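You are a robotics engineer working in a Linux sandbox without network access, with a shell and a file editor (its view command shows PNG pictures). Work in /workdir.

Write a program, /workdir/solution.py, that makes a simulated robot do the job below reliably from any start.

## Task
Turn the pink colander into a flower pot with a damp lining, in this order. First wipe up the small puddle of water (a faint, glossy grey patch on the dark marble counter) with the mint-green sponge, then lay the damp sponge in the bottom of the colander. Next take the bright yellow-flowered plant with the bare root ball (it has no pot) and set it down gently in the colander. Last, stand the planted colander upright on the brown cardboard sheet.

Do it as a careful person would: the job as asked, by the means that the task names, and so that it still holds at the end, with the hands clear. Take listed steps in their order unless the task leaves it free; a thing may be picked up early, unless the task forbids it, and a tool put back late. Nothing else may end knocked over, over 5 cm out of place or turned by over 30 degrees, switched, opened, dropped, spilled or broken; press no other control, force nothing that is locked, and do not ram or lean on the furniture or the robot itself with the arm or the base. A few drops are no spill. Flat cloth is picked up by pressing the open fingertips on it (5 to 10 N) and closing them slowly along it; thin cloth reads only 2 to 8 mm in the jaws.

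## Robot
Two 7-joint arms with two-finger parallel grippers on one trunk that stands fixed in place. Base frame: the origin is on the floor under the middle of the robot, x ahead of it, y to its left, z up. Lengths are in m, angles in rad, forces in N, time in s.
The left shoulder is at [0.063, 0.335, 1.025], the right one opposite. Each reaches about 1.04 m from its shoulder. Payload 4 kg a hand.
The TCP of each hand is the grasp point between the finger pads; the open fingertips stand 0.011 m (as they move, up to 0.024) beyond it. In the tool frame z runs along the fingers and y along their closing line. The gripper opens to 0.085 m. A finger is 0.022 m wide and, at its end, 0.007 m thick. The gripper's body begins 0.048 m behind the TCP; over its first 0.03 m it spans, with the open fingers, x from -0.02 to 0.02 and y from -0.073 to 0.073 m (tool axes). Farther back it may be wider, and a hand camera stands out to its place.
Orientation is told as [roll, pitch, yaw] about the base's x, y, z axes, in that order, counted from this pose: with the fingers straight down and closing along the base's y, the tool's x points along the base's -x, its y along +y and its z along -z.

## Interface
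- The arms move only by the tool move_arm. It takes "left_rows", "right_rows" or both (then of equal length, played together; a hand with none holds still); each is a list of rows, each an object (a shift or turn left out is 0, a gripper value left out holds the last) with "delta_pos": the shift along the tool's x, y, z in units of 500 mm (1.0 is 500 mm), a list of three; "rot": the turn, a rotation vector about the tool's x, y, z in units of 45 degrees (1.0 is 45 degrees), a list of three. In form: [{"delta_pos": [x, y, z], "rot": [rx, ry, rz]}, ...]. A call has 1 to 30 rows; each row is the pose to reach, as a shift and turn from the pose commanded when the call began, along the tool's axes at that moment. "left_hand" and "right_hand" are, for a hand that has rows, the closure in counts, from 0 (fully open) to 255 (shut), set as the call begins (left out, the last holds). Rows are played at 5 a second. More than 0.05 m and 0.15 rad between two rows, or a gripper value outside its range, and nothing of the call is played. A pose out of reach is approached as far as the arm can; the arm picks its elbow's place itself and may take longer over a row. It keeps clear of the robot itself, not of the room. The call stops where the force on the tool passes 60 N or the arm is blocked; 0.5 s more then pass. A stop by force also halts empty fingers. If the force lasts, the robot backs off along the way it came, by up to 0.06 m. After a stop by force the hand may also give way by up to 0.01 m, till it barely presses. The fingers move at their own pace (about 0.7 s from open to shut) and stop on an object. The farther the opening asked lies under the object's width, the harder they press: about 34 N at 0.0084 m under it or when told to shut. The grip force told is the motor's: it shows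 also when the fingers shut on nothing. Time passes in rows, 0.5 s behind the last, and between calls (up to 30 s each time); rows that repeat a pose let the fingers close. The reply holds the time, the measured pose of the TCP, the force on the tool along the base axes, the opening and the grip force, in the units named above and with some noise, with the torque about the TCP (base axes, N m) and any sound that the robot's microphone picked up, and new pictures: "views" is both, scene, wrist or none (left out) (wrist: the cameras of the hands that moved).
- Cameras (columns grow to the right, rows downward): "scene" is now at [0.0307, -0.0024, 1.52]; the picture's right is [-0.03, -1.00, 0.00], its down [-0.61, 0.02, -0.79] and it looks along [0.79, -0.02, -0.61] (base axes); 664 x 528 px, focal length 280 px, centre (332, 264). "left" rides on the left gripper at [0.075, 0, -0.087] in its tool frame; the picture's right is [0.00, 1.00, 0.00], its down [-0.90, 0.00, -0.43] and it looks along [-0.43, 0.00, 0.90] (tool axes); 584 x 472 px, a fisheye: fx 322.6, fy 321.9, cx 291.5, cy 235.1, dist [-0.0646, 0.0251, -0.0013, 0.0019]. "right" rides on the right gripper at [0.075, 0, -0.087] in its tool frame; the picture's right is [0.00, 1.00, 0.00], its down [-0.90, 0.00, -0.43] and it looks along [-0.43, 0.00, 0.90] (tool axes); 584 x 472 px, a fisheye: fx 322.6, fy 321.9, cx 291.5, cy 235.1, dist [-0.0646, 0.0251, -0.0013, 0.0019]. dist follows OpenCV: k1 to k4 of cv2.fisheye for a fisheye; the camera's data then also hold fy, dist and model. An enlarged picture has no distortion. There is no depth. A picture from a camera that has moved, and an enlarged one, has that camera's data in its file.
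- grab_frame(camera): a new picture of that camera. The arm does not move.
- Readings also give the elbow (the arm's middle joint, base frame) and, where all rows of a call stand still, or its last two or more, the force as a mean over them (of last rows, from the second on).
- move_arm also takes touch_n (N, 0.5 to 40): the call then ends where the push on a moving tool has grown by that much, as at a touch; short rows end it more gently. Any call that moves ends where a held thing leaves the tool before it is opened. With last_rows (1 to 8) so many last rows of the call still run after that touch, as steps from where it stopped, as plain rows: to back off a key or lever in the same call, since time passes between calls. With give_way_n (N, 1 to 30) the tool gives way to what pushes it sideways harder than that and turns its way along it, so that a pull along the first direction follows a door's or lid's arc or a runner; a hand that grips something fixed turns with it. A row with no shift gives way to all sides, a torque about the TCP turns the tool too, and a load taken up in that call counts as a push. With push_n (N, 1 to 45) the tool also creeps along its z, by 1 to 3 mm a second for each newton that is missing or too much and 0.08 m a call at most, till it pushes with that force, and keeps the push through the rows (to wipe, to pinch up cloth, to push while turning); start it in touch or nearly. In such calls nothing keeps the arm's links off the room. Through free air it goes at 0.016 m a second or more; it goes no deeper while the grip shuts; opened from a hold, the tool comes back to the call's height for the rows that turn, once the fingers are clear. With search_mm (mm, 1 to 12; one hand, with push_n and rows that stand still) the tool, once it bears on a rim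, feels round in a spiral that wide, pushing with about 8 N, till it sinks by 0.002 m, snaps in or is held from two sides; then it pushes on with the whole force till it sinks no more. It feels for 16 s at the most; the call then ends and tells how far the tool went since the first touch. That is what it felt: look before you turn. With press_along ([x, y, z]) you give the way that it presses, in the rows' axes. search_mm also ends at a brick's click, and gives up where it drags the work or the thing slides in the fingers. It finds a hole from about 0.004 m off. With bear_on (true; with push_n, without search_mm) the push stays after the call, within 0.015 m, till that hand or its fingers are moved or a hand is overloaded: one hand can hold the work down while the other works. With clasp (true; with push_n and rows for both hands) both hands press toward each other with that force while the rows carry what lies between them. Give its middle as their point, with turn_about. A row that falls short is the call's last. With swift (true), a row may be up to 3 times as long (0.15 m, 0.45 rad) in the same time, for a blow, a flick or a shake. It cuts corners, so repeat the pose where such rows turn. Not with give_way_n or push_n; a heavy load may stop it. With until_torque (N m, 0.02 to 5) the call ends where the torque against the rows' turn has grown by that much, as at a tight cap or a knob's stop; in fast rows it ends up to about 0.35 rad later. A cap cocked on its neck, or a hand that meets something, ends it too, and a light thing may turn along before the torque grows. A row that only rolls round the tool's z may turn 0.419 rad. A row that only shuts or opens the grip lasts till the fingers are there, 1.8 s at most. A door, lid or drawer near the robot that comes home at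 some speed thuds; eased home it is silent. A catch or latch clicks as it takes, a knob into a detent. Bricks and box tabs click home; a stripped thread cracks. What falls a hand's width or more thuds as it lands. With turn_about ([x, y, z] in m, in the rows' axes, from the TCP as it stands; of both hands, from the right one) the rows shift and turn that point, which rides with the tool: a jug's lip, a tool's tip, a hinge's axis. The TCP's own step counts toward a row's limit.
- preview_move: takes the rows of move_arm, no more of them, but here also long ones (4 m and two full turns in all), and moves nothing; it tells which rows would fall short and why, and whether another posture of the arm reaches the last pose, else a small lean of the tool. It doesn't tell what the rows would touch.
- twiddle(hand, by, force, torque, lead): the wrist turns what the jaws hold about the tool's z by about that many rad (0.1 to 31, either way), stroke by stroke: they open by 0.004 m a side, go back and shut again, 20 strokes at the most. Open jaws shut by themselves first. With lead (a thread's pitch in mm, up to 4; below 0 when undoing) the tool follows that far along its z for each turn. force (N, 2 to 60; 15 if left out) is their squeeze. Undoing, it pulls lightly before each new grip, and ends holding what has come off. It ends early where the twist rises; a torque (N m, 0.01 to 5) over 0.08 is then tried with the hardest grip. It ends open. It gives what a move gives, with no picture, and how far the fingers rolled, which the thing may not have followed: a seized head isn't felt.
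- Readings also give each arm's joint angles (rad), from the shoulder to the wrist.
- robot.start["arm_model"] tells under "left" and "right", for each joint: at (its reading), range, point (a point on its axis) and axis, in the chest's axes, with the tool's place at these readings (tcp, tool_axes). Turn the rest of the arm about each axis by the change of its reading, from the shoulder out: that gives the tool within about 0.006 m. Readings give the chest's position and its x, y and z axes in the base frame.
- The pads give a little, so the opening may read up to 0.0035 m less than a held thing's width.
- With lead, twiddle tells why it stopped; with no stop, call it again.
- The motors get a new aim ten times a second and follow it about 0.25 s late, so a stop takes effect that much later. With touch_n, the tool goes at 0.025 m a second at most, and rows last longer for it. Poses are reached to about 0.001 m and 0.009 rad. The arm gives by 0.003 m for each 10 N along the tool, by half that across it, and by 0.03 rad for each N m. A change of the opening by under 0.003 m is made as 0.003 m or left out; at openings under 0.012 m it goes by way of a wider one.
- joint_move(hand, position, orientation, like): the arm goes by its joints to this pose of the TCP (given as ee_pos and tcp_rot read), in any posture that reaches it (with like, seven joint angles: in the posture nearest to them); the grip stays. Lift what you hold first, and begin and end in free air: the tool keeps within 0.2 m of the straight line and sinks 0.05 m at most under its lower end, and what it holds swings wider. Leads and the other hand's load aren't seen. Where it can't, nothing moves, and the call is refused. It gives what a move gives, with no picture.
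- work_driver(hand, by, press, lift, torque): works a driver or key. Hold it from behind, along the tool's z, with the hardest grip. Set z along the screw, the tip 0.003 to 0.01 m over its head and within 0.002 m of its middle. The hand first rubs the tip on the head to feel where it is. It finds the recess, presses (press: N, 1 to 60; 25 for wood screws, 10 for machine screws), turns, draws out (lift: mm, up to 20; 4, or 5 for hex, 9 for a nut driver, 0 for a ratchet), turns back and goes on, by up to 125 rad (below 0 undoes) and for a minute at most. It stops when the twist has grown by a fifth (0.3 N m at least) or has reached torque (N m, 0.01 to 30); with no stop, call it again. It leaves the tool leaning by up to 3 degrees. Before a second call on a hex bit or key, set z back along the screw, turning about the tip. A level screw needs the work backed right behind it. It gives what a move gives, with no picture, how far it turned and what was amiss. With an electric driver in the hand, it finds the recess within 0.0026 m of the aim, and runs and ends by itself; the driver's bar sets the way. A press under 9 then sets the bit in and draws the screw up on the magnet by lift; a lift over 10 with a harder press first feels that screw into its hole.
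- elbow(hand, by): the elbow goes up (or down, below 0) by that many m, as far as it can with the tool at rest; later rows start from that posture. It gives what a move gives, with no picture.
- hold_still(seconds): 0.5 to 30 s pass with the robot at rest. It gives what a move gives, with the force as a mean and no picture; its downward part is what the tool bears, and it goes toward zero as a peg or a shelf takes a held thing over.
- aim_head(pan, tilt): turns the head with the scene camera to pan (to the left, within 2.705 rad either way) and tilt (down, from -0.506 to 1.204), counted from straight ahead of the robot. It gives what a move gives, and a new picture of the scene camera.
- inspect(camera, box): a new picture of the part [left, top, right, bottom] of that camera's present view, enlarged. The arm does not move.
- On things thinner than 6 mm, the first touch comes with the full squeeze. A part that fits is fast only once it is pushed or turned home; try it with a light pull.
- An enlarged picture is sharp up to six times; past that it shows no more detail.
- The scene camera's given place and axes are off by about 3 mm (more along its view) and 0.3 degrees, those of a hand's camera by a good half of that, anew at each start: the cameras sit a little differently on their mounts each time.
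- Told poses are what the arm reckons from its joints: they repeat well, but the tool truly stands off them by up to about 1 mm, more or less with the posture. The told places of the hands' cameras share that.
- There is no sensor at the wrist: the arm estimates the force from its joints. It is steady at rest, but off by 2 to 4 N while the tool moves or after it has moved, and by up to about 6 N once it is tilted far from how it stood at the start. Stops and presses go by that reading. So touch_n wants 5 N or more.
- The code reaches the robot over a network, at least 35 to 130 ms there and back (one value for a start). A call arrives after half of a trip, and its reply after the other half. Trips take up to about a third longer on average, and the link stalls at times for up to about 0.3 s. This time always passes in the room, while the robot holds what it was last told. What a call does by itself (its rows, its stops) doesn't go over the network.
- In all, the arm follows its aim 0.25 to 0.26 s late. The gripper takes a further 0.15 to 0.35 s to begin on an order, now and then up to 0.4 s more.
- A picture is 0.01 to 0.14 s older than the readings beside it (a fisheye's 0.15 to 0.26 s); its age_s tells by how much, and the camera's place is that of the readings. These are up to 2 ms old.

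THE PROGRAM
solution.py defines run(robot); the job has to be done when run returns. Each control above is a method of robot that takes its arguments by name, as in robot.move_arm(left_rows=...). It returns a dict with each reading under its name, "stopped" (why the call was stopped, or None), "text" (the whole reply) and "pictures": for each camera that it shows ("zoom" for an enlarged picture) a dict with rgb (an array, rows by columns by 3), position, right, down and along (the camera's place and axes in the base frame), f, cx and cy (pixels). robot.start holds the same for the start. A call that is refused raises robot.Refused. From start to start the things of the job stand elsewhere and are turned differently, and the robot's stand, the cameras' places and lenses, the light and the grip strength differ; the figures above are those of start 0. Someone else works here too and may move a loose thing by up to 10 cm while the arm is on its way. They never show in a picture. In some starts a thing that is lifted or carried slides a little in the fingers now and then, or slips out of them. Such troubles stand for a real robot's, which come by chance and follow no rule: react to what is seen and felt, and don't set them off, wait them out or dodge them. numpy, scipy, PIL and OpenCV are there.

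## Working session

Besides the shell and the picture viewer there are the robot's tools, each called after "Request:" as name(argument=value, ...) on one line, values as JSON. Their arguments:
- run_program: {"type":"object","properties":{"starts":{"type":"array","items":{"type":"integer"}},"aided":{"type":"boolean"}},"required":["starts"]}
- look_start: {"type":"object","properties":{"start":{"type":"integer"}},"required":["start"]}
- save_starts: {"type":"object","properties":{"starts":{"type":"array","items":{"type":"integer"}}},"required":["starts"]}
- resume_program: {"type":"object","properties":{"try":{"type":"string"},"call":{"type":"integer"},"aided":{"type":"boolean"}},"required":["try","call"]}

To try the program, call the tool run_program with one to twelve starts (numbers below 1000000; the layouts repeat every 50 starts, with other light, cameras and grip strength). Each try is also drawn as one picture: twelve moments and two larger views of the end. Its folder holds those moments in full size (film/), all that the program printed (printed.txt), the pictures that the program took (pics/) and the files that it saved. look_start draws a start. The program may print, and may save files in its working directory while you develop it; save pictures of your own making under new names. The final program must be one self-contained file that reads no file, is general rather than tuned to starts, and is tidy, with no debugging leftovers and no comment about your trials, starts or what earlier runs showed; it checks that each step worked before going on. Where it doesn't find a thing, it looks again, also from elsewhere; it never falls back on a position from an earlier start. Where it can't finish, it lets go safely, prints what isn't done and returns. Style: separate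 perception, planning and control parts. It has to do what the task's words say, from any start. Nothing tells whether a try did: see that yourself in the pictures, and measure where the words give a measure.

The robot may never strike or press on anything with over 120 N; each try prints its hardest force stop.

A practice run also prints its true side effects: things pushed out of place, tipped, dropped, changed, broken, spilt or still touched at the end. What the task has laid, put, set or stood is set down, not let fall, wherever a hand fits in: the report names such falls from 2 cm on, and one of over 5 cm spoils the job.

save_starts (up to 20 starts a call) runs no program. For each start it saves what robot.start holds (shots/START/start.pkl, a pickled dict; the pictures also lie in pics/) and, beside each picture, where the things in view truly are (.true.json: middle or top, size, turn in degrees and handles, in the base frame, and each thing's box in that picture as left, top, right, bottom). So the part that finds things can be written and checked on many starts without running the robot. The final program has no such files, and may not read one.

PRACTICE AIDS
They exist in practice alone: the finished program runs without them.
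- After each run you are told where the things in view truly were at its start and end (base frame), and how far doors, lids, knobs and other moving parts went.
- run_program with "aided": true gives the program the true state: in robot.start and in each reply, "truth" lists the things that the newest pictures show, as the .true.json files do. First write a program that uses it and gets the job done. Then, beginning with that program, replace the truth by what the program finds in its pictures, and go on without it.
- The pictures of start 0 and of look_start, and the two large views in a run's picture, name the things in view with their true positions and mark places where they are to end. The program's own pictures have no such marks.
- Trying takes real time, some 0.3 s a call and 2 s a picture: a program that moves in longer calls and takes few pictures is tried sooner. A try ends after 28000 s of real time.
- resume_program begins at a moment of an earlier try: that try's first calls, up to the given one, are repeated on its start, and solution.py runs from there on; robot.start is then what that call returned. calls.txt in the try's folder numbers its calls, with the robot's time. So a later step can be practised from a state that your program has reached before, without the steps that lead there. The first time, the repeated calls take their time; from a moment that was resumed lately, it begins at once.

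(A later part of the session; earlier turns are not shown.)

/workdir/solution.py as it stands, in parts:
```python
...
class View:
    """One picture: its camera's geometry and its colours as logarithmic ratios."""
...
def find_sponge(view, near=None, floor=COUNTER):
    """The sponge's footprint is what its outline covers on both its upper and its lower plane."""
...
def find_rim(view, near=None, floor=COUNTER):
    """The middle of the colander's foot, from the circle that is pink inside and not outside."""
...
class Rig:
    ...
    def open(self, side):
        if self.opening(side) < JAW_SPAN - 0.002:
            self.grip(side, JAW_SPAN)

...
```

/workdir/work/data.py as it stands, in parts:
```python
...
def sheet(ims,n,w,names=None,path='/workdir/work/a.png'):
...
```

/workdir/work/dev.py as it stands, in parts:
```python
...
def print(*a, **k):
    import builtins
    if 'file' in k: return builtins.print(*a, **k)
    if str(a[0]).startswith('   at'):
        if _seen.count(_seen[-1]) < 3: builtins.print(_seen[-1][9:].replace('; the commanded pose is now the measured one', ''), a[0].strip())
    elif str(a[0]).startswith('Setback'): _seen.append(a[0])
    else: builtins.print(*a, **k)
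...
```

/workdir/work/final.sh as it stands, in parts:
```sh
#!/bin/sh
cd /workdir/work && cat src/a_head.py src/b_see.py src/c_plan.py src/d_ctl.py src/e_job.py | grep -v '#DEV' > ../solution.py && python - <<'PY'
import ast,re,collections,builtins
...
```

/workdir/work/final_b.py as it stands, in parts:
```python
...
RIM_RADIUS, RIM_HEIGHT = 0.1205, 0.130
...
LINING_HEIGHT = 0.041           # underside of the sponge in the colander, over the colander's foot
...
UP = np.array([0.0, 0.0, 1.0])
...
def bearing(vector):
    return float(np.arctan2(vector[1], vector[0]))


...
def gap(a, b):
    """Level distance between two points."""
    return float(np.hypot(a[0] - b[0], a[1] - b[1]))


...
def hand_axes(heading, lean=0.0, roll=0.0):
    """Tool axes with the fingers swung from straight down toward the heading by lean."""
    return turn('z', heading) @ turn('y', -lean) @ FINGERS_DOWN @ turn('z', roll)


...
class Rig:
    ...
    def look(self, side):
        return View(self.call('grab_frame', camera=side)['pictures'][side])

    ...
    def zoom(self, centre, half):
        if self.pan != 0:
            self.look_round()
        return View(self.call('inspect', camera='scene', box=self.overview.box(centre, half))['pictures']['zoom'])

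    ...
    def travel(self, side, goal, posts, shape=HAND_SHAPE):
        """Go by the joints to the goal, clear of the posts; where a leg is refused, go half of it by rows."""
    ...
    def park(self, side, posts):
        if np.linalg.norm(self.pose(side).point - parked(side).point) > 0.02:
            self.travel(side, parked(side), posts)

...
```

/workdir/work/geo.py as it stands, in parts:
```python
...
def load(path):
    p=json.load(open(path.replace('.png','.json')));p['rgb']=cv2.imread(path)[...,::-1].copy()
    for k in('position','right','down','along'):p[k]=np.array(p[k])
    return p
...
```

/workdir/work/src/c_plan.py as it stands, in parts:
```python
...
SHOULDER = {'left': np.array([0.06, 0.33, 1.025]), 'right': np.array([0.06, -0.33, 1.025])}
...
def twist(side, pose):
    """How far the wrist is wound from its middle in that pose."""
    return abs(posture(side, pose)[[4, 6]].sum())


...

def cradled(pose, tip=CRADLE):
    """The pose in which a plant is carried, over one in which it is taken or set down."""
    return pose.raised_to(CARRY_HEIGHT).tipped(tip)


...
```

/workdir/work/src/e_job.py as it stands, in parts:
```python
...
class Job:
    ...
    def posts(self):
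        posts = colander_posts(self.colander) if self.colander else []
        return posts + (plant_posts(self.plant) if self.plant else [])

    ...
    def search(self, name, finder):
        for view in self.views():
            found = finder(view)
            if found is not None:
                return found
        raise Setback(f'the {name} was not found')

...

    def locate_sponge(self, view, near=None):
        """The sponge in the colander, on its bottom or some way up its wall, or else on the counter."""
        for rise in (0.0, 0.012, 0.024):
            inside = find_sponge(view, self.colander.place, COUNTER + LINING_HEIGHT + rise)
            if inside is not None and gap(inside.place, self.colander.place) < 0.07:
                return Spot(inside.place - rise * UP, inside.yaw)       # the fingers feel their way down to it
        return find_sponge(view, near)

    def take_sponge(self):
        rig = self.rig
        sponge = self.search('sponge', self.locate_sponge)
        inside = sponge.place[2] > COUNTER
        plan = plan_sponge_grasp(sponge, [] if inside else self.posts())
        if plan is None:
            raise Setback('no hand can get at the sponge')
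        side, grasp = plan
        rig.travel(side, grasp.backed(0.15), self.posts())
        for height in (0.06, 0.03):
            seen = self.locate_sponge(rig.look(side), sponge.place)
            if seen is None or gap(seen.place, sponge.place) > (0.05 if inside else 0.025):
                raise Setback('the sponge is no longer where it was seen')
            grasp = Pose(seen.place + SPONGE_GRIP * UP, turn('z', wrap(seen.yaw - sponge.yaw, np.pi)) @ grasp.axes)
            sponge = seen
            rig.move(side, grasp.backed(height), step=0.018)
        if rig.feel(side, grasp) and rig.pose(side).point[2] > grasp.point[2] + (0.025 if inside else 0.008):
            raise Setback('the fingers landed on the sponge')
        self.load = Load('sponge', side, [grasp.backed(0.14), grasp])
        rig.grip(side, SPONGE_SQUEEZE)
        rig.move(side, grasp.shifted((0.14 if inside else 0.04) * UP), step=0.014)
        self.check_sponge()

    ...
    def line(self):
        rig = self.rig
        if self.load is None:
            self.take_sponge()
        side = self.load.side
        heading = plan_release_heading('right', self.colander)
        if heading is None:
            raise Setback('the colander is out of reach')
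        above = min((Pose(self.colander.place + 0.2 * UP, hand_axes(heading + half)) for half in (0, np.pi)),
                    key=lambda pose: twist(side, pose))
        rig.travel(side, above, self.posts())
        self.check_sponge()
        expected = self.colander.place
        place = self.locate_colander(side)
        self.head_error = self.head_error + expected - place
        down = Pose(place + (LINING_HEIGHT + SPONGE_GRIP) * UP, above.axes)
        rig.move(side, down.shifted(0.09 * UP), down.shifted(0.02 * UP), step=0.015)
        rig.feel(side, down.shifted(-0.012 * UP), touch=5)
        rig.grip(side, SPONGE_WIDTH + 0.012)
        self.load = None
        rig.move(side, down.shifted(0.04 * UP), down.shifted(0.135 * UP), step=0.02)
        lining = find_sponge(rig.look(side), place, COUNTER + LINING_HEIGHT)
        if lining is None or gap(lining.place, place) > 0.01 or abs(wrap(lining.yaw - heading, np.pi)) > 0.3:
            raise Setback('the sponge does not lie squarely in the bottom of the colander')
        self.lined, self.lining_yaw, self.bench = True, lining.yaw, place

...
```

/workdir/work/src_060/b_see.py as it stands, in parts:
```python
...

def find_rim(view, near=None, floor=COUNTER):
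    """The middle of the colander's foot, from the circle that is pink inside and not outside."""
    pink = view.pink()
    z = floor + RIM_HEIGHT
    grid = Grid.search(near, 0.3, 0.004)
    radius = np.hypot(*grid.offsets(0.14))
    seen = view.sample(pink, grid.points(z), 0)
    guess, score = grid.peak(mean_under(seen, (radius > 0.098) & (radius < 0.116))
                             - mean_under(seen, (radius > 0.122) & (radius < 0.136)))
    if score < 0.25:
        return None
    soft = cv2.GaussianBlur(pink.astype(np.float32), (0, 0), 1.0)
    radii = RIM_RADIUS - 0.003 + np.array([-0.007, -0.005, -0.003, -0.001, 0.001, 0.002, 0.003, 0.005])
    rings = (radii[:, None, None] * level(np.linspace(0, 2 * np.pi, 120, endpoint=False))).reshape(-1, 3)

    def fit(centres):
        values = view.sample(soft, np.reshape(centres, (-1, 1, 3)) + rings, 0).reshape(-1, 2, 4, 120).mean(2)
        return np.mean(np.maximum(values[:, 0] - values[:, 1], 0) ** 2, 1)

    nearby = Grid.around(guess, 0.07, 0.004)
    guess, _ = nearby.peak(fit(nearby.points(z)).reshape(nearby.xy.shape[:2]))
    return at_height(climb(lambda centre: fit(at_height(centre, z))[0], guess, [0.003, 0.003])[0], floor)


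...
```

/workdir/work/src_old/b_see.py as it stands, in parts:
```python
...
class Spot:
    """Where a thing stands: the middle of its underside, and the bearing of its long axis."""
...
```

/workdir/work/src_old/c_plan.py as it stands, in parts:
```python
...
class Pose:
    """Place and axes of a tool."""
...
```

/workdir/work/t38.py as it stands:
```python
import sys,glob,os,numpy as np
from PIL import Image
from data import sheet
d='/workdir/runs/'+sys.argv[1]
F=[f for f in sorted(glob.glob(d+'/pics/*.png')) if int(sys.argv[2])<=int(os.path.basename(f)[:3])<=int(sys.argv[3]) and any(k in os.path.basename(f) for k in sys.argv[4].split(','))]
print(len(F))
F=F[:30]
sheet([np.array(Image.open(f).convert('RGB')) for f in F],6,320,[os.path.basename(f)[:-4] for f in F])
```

View /workdir/work/a.png

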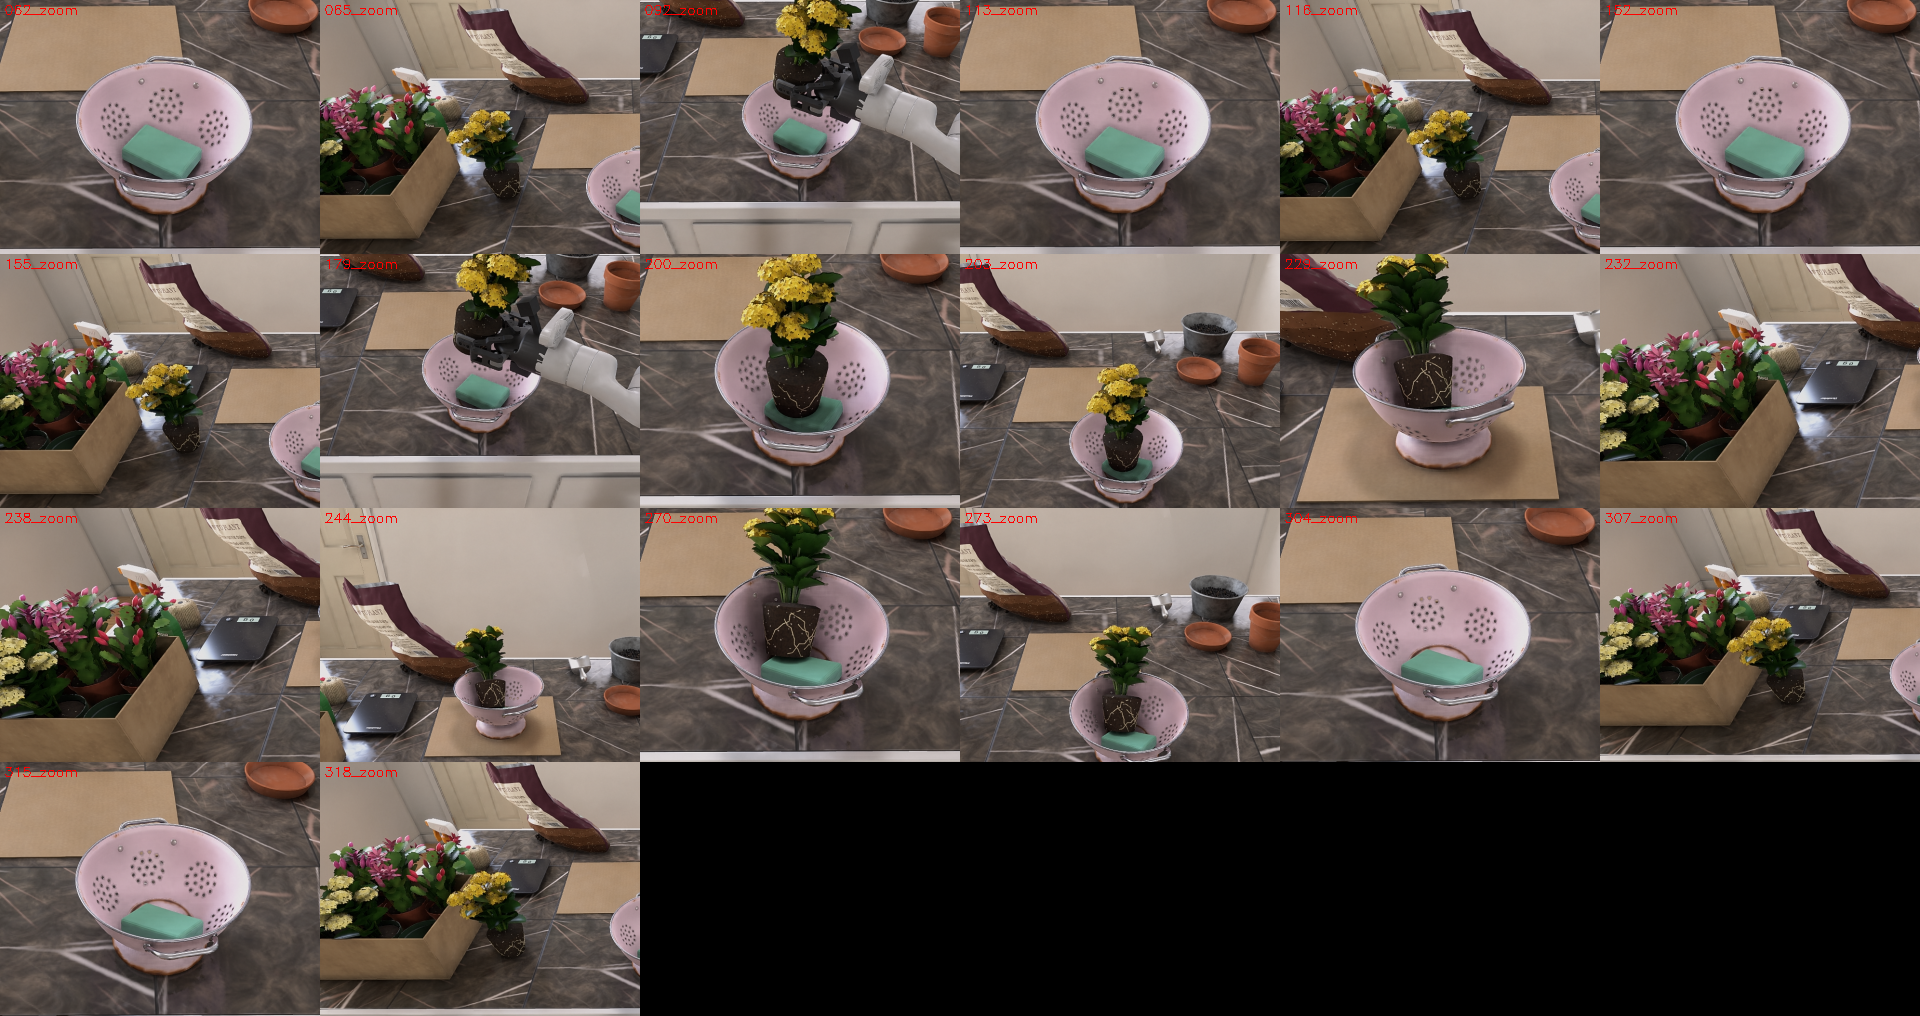

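```bash
cd /workdir/work; cat data.py | head -60; cat > /tmp/s.py <<'E'
import sys,json,numpy as np
sys.path.insert(0,'/workdir')
from PIL import Image
import solution as S
def V(run,name):
    p=json.load(open(f'/workdir/runs/{run}/pics/{name}.json')); p['rgb']=np.array(Image.open(f'/workdir/runs/{run}/pics/{name}.png').convert('RGB')); return S.View(p)
R='067_start49'
c=S.find_rim(V(R,'315_zoom'),S.find_rim(V(R,'314_scene'))); print('col',c)
for n in ('313_scene','314_scene','315_zoom','324_scene'):
    v=V(R,n)
    print(n,[S.find_sponge(v,c,S.COUNTER+S.LINING_HEIGHT+r) for r in (0,.012,.024)], 'counter',S.find_sponge(v))
E
python /tmp/s.py
```

```text
import glob,json,os,sys,numpy as np,cv2
sys.path.insert(0,'/workdir/work')
from geo import load
def pics(d,tag=None,cam=None):
    f=[x for x in glob.glob(d+'/**/piclog.json',recursive=True)]
    if not f: return []
    L=json.load(open(f[0]));out=[];F=sorted(glob.glob(d+'/pics/*.json'));F=[x for x in F if '.true' not in x]
    J=[json.load(open(x)) for x in F];used=set()
    for e in L[::-1]:
        for i in range(len(F)-1,-1,-1):
            if i not in used and F[i].endswith('_'+e['cam']+'.json') and abs(J[i]['f']-e['f'])<.2 and np.allclose(J[i]['position'],e['pos'],atol=2e-4):
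                used.add(i);e['file']=F[i][:-5]+'.png';break
    for e in L:
        if 'file' in e and (tag is None or e['tag']==tag or (tag.endswith('*') and e['tag'].startswith(tag[:-1]))) and (cam is None or e['cam']==cam):
            p=load(e['file']);p.update(truth=e['truth'],tag=e['tag'],state=e['state'],file=e['file'],run=os.path.basename(d),cam=e['cam']);out.append(p)
    return out
def allpics(pat,tag=None,cam=None):
    out=[]
    for q in pat.split(','):
        for d in sorted(glob.glob(f'/workdir/runs/{q}*')): out+=pics(d,tag,cam)
    return out
def sheet(ims,n,w,names=None,path='/workdir/work/a.png'):
    L=[]
    h=int(w*ims[0].shape[0]/ims[0].shape[1])
    for i,im in enumerate(ims):
        im=np.ascontiguousarray(im)
        if im.ndim==2: im=np.dstack([im]*3)
        im=cv2.resize(im[...,::-1].astype(np.uint8),(w,h),interpolation=cv2.INTER_AREA)
        if names: cv2.putText(im,str(names[i]),(4,14),0,.45,(0,0,255),1)
        L.append(im)
    while len(L)%n:L.append(L[0]*0)
    cv2.imwrite(path,np.vstack([np.hstack(L[i:i+n]) for i in range(0,len(L),n)]))
col [ 0.54865455 -0.04541965  0.91      ]
313_scene [None, None, None] counter Spot(place=array([ 0.5630699 , -0.04844872,  0.91      ]), yaw=1.1737169741987936)
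314_scene [None, None, None] counter Spot(place=array([ 0.56292033, -0.04880533,  0.91      ]), yaw=1.1737166016230483)
315_zoom [Spot(place=array([ 0.52430477, -0.04614015,  0.951     ]), yaw=1.1591250241443851), None, None] counter Spot(place=array([ 0.56144831, -0.04962057,  0.91      ]), yaw=1.1659047581671727)
324_scene [None, None, None] counter Spot(place=array([ 0.5630699 , -0.04844872,  0.91      ]), yaw=1.1737169741987936)
```

```bash
cd /workdir/work; cat > t40.py <<'E'
# end views of the runs of one call: the last zoom of the plant, and the final scene picture
import sys,glob,os,numpy as np
from PIL import Image
from data import sheet
I=[];L=[]
for d in sorted(glob.glob('/workdir/runs/%s_start*'%sys.argv[1])):
    Z=sorted(glob.glob(d+'/pics/*zoom.png'))
    for f in Z[-2:][:1]:
        I.append(np.array(Image.open(f).convert('RGB'))); L.append(d.split('_')[-1])
    F=np.array(Image.open(d+'/film.png').convert('RGB'))[600:1000,68:571]
    I.append(F); L.append(d.split('_')[-1]+' end')
sheet(I,6,330,L)
E
python t40.py 067
```

```text
(no output)
```

View /workdir/work/a.png

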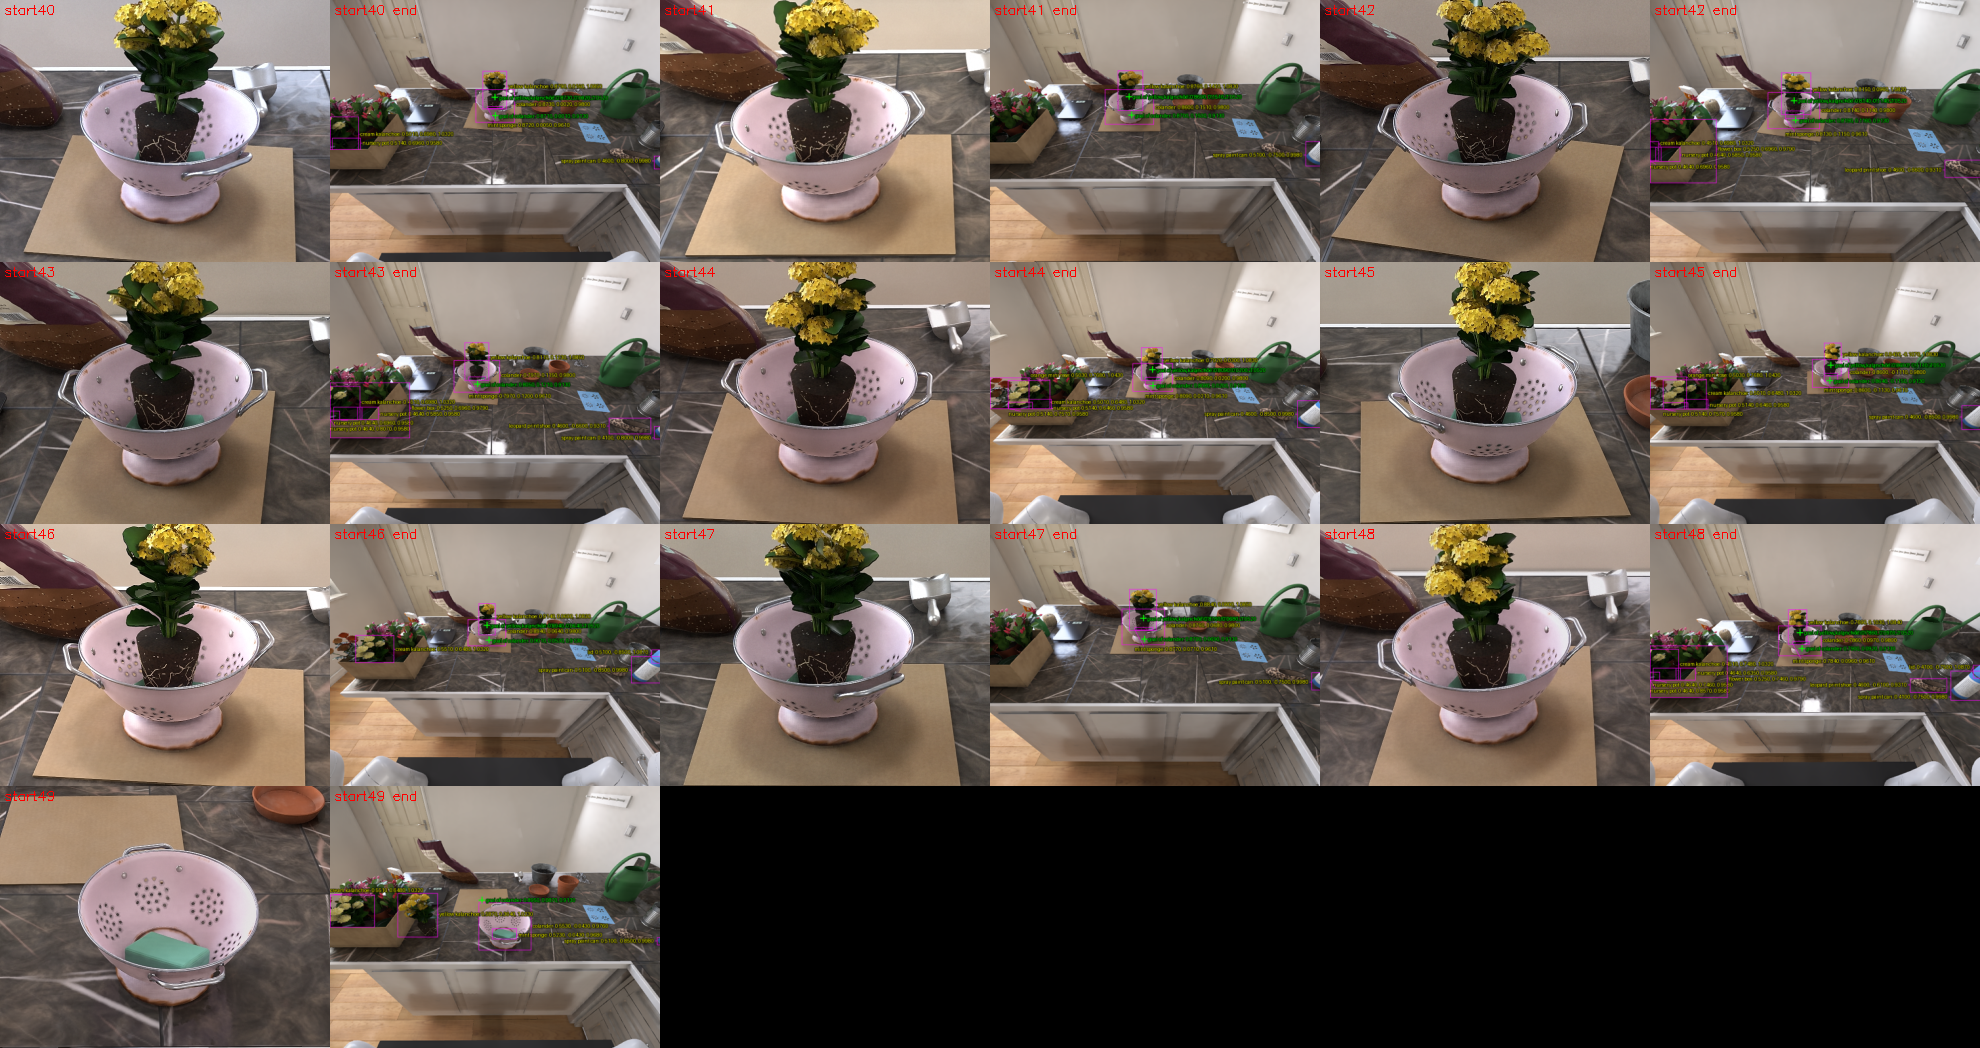

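```bash
cd /workdir/work; python t38.py 067_start46 50 318 zoom; cp a.png b.png; python t38.py 067_start41 50 400 zoom
```

```text
14
18
```

View /workdir/work/b.png

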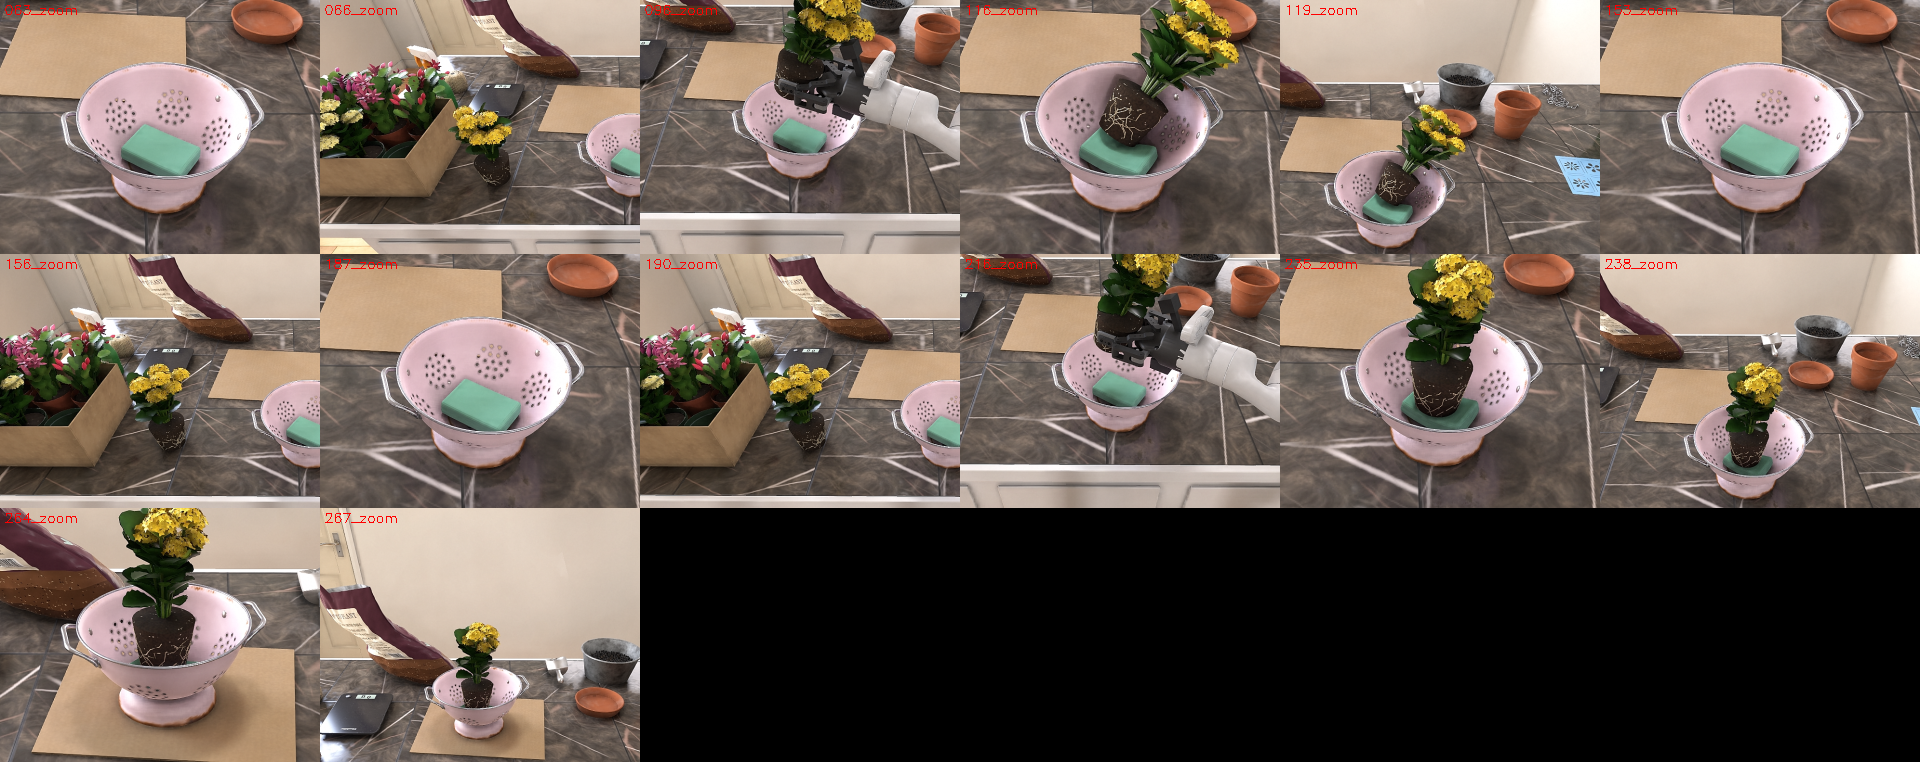

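View /workdir/work/a.png

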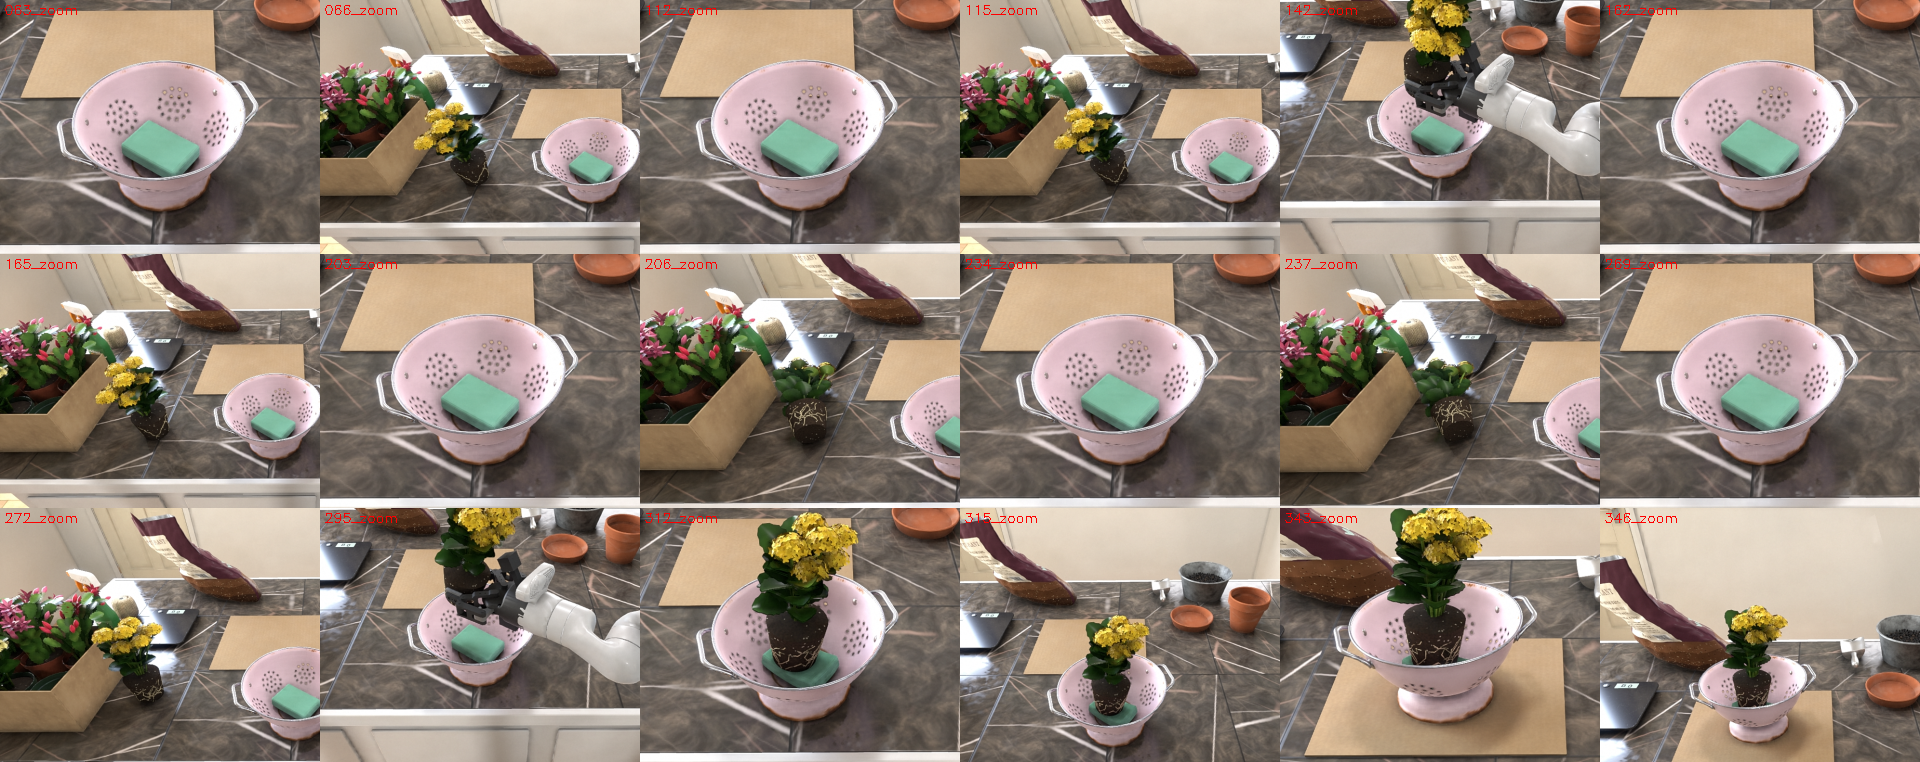

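```bash
cd /workdir/work; cp -r src src_067; cat ed.py; cat > /tmp/e.py <<'E'
from ed import *
import re
def rep(f,a,b):
    s=open('src/'+f).read(); assert s.count(a)==1,(f,a,s.count(a)); open('src/'+f,'w').write(s.replace(a,b))
rep('b_see.py','''def find_rim(view, near=None''','''def find_lining(view, colander):
    """The sponge in the colander, on its bottom or some way up its wall."""
    for rise in (0.0, 0.012, 0.024):
        sponge = find_sponge(view, colander, colander[2] + LINING_HEIGHT + rise)
        if sponge is not None and gap(sponge.place, colander) < 0.07:
            return Spot(sponge.place - rise * UP, sponge.yaw)       # the fingers feel their way down to it
    return None


def find_rim(view, near=None''')
rep('c_plan.py','''def cradled(pose, tip''','''def over_colander(side, colander, heading):
    """The hand high over the colander, its camera toward that heading or away from it."""
    poses = [Pose(colander.place + 0.2 * UP, hand_axes(heading + half)) for half in (0, np.pi)]
    return min(poses, key=lambda pose: twist(side, pose))


def cradled(pose, tip''')
s=open('src/e_job.py').read()
a=s.index('    def locate_sponge(self'); b=s.index('    def take_sponge(self')
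s=s[:a]+'''    def inspect_sponge(self, view):
        """The sponge that this view shows on the counter; or else one in the colander, as a hand sees it from above."""
        place = self.colander.place
        sponge = find_sponge(view)
        if sponge is None or gap(sponge.place, place) < RIM_RADIUS:
            side = min(SHOULDER, key=lambda arm: gap(SHOULDER[arm], place))
            self.rig.travel(side, over_colander(side, self.colander, bearing(place - SHOULDER[side])), self.posts())
            sponge = find_lining(self.rig.look(side), place)
            self.rig.park(side, self.posts())
        return sponge

'''+s[b:]
open('src/e_job.py','w').write(s)
rep('e_job.py',"self.search('sponge', self.locate_sponge)","self.search('sponge', self.inspect_sponge)")
rep('e_job.py',"            seen = self.locate_sponge(rig.look(side), sponge.place)\n","            view = rig.look(side)\n            seen = find_lining(view, self.colander.place) if inside else find_sponge(view, sponge.place)\n")
rep('e_job.py','''        above = min((Pose(self.colander.place + 0.2 * UP, hand_axes(heading + half)) for half in (0, np.pi)),
                    key=lambda pose: twist(side, pose))
''','''        above = over_colander(side, self.colander, heading)
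''')
E
PYTHONPATH=. python /tmp/e.py; ./final.sh; ./build.sh dev.py x7.py; sed -n 285,305p ../runs/067_start49/calls.txt; cat x15.py x16.py; cat t39.py
```

```text
def sub(f,a,b):
    s=open('/workdir/work/src/'+f).read(); assert s.count(a)==1,(f,a,s.count(a)); open('/workdir/work/src/'+f,'w').write(s.replace(a,b))
def between(f,a,b,new):
    s=open('/workdir/work/src/'+f).read(); assert s.count(a)==1,(f,a,s.count(a)); i=s.index(a); j=s.index(b,i+1) if b else len(s); open('/workdir/work/src/'+f,'w').write(s[:i]+new+s[j:])
undefined []
1685 lines
1759 ../solution.py
285 606.2 s joint_move
286 609.4 s joint_move
287 611.2 s aim_head
288 612.4 s aim_head
289 612.6 s inspect
290 613.8 s aim_head
291 615.0 s aim_head
292 615.0 s inspect
293 618.3 s joint_move
294 621.4 s joint_move
295 621.4 s grab_frame
296 624.6 s joint_move
297 627.7 s joint_move
298 629.6 s aim_head
299 630.8 s aim_head
300 631.0 s inspect
301 632.2 s aim_head
302 633.3 s aim_head
303 633.4 s inspect
304 636.6 s joint_move
305 639.7 s joint_move

# harness: tip the carried colander once so that the plant falls away from the hand
_way = colander_way; _once = []
def colander_way(grasp, down):
    w = _way(grasp, down)
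    if not _once:
        _once.append(1)
        p = w[2][0].shifted(0.03 * UP)
        q = Pose(p.point, Rotation.from_rotvec(0.3 * level(bearing(p.axes[:, 2]) + np.pi / 2)).as_matrix() @ p.axes)
        w[3:3] = [(p, 0.003), (q, 0.003), (p, 0.003), w[2]]
    return w

def _run(robot):
    job = Job(robot)
    job.next_step(); job.stand()
    job.next_step(); job.fetch(); job.rig.look_round()
import glob,re,sys
rows=[]
for d in sorted(glob.glob('/workdir/runs/0*_start*')):
    if int(d.split('/')[-1][:3])<int(sys.argv[1]): continue
    try: L=open(d+'/trace.txt').read().split('\n')
    except Exception: continue
    cur=[]
    for l in L+['0 0 x']:
        m=re.search(r'^\d+ \S+ (stand|fetch)\S*carry_colander move_arm (\w) \[(.*?)\] F \[(.*?)\] w (\S+) g (\S+).*?co\[(.*?)\] (\S+) t(\d+) ye\[(.*?)\] \S+ t(\d+)',l)
        if m and float(m[6])>5: cur.append(m)
        elif cur and 'move_arm' not in l or (cur and m is None):
            rows.append((float(cur[0][6]),d.split('/')[-1],cur[0][1],cur[0][2],' '.join(f"w{float(c[5])*1e3:.1f}/c{c[9]}/z{float(c[7].split(',')[2])-.976:.3f}/p{c[11]}" for c in cur))); cur=[]
for r in sorted(rows): print(*r)
```

Request:
resume_program(try="067_start49", call=167, aided=true)

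```text
start 49: the program ran to its end; ended at 951 s after 284 calls; force stops 0; side effects: none; picture: runs/068_start49/film.png
truly, at the start (base frame, m): mint sponge middle [0.55, -0.42, 0.922]; colander middle [0.543, -0.038, 0.976], turned 165.0 degrees; yellow kalanchoe middle [0.646, 0.324, 1.023], turned 34.0 degrees; spray card top [0.895, 0.087, 0.913], turned -89.0 degrees
truly, at the end (base frame, m): mint sponge middle [0.889, 0.087, 0.96]; colander middle [0.89, 0.084, 0.98], turned -151.0 degrees; yellow kalanchoe middle [0.872, 0.08, 1.084], turned 93.0 degrees; spray card top [0.894, 0.088, 0.913], turned -89.0 degrees; rain boot middle [0.28, -1.0, 1.096], turned -70.0 degrees; lid middle [0.51, -0.85, 1.087], turned 90.0 degrees; spray paint can middle [0.51, -0.85, 0.998], turned 90.0 degrees; cream kalanchoe middle [0.551, 0.648, 1.032], turned 90.0 degrees
truly, parts that move: plant mister trigger turns from 0 (shut) to 20 (open) degrees: -0 at the start, -0 to -0 on the way, -0 at the end; kitchen scale tare button slides from 0 (shut) to 2 (open) mm: -0 at the start, -0 to -0 on the way, -0 at the end
no hand can get at the colander's wall. at 37 locate_plant.search.inspect_plant
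the plant is no longer where it was seen. at 77 raise_plant.take_plant
the plant is no longer where it was seen. at 93 raise_plant.take_plant
the right hand fell short of [ 0.584 -0.037  1.015]. at 111 raise_plant.take_plant
the right hand fell short of [ 0.564 -0.032  0.975]. at 130 raise_plant.take_plant
The job is done.
steps stand fetch raise_plant retreat raise_plant retreat raise_plant retreat raise_plant retreat raise_plant line pot stand
END min[0.889, 0.087, 0.96] tNone col[0.89, 0.084, 0.98] t0 yel[0.872, 0.08, 1.084] t2
```

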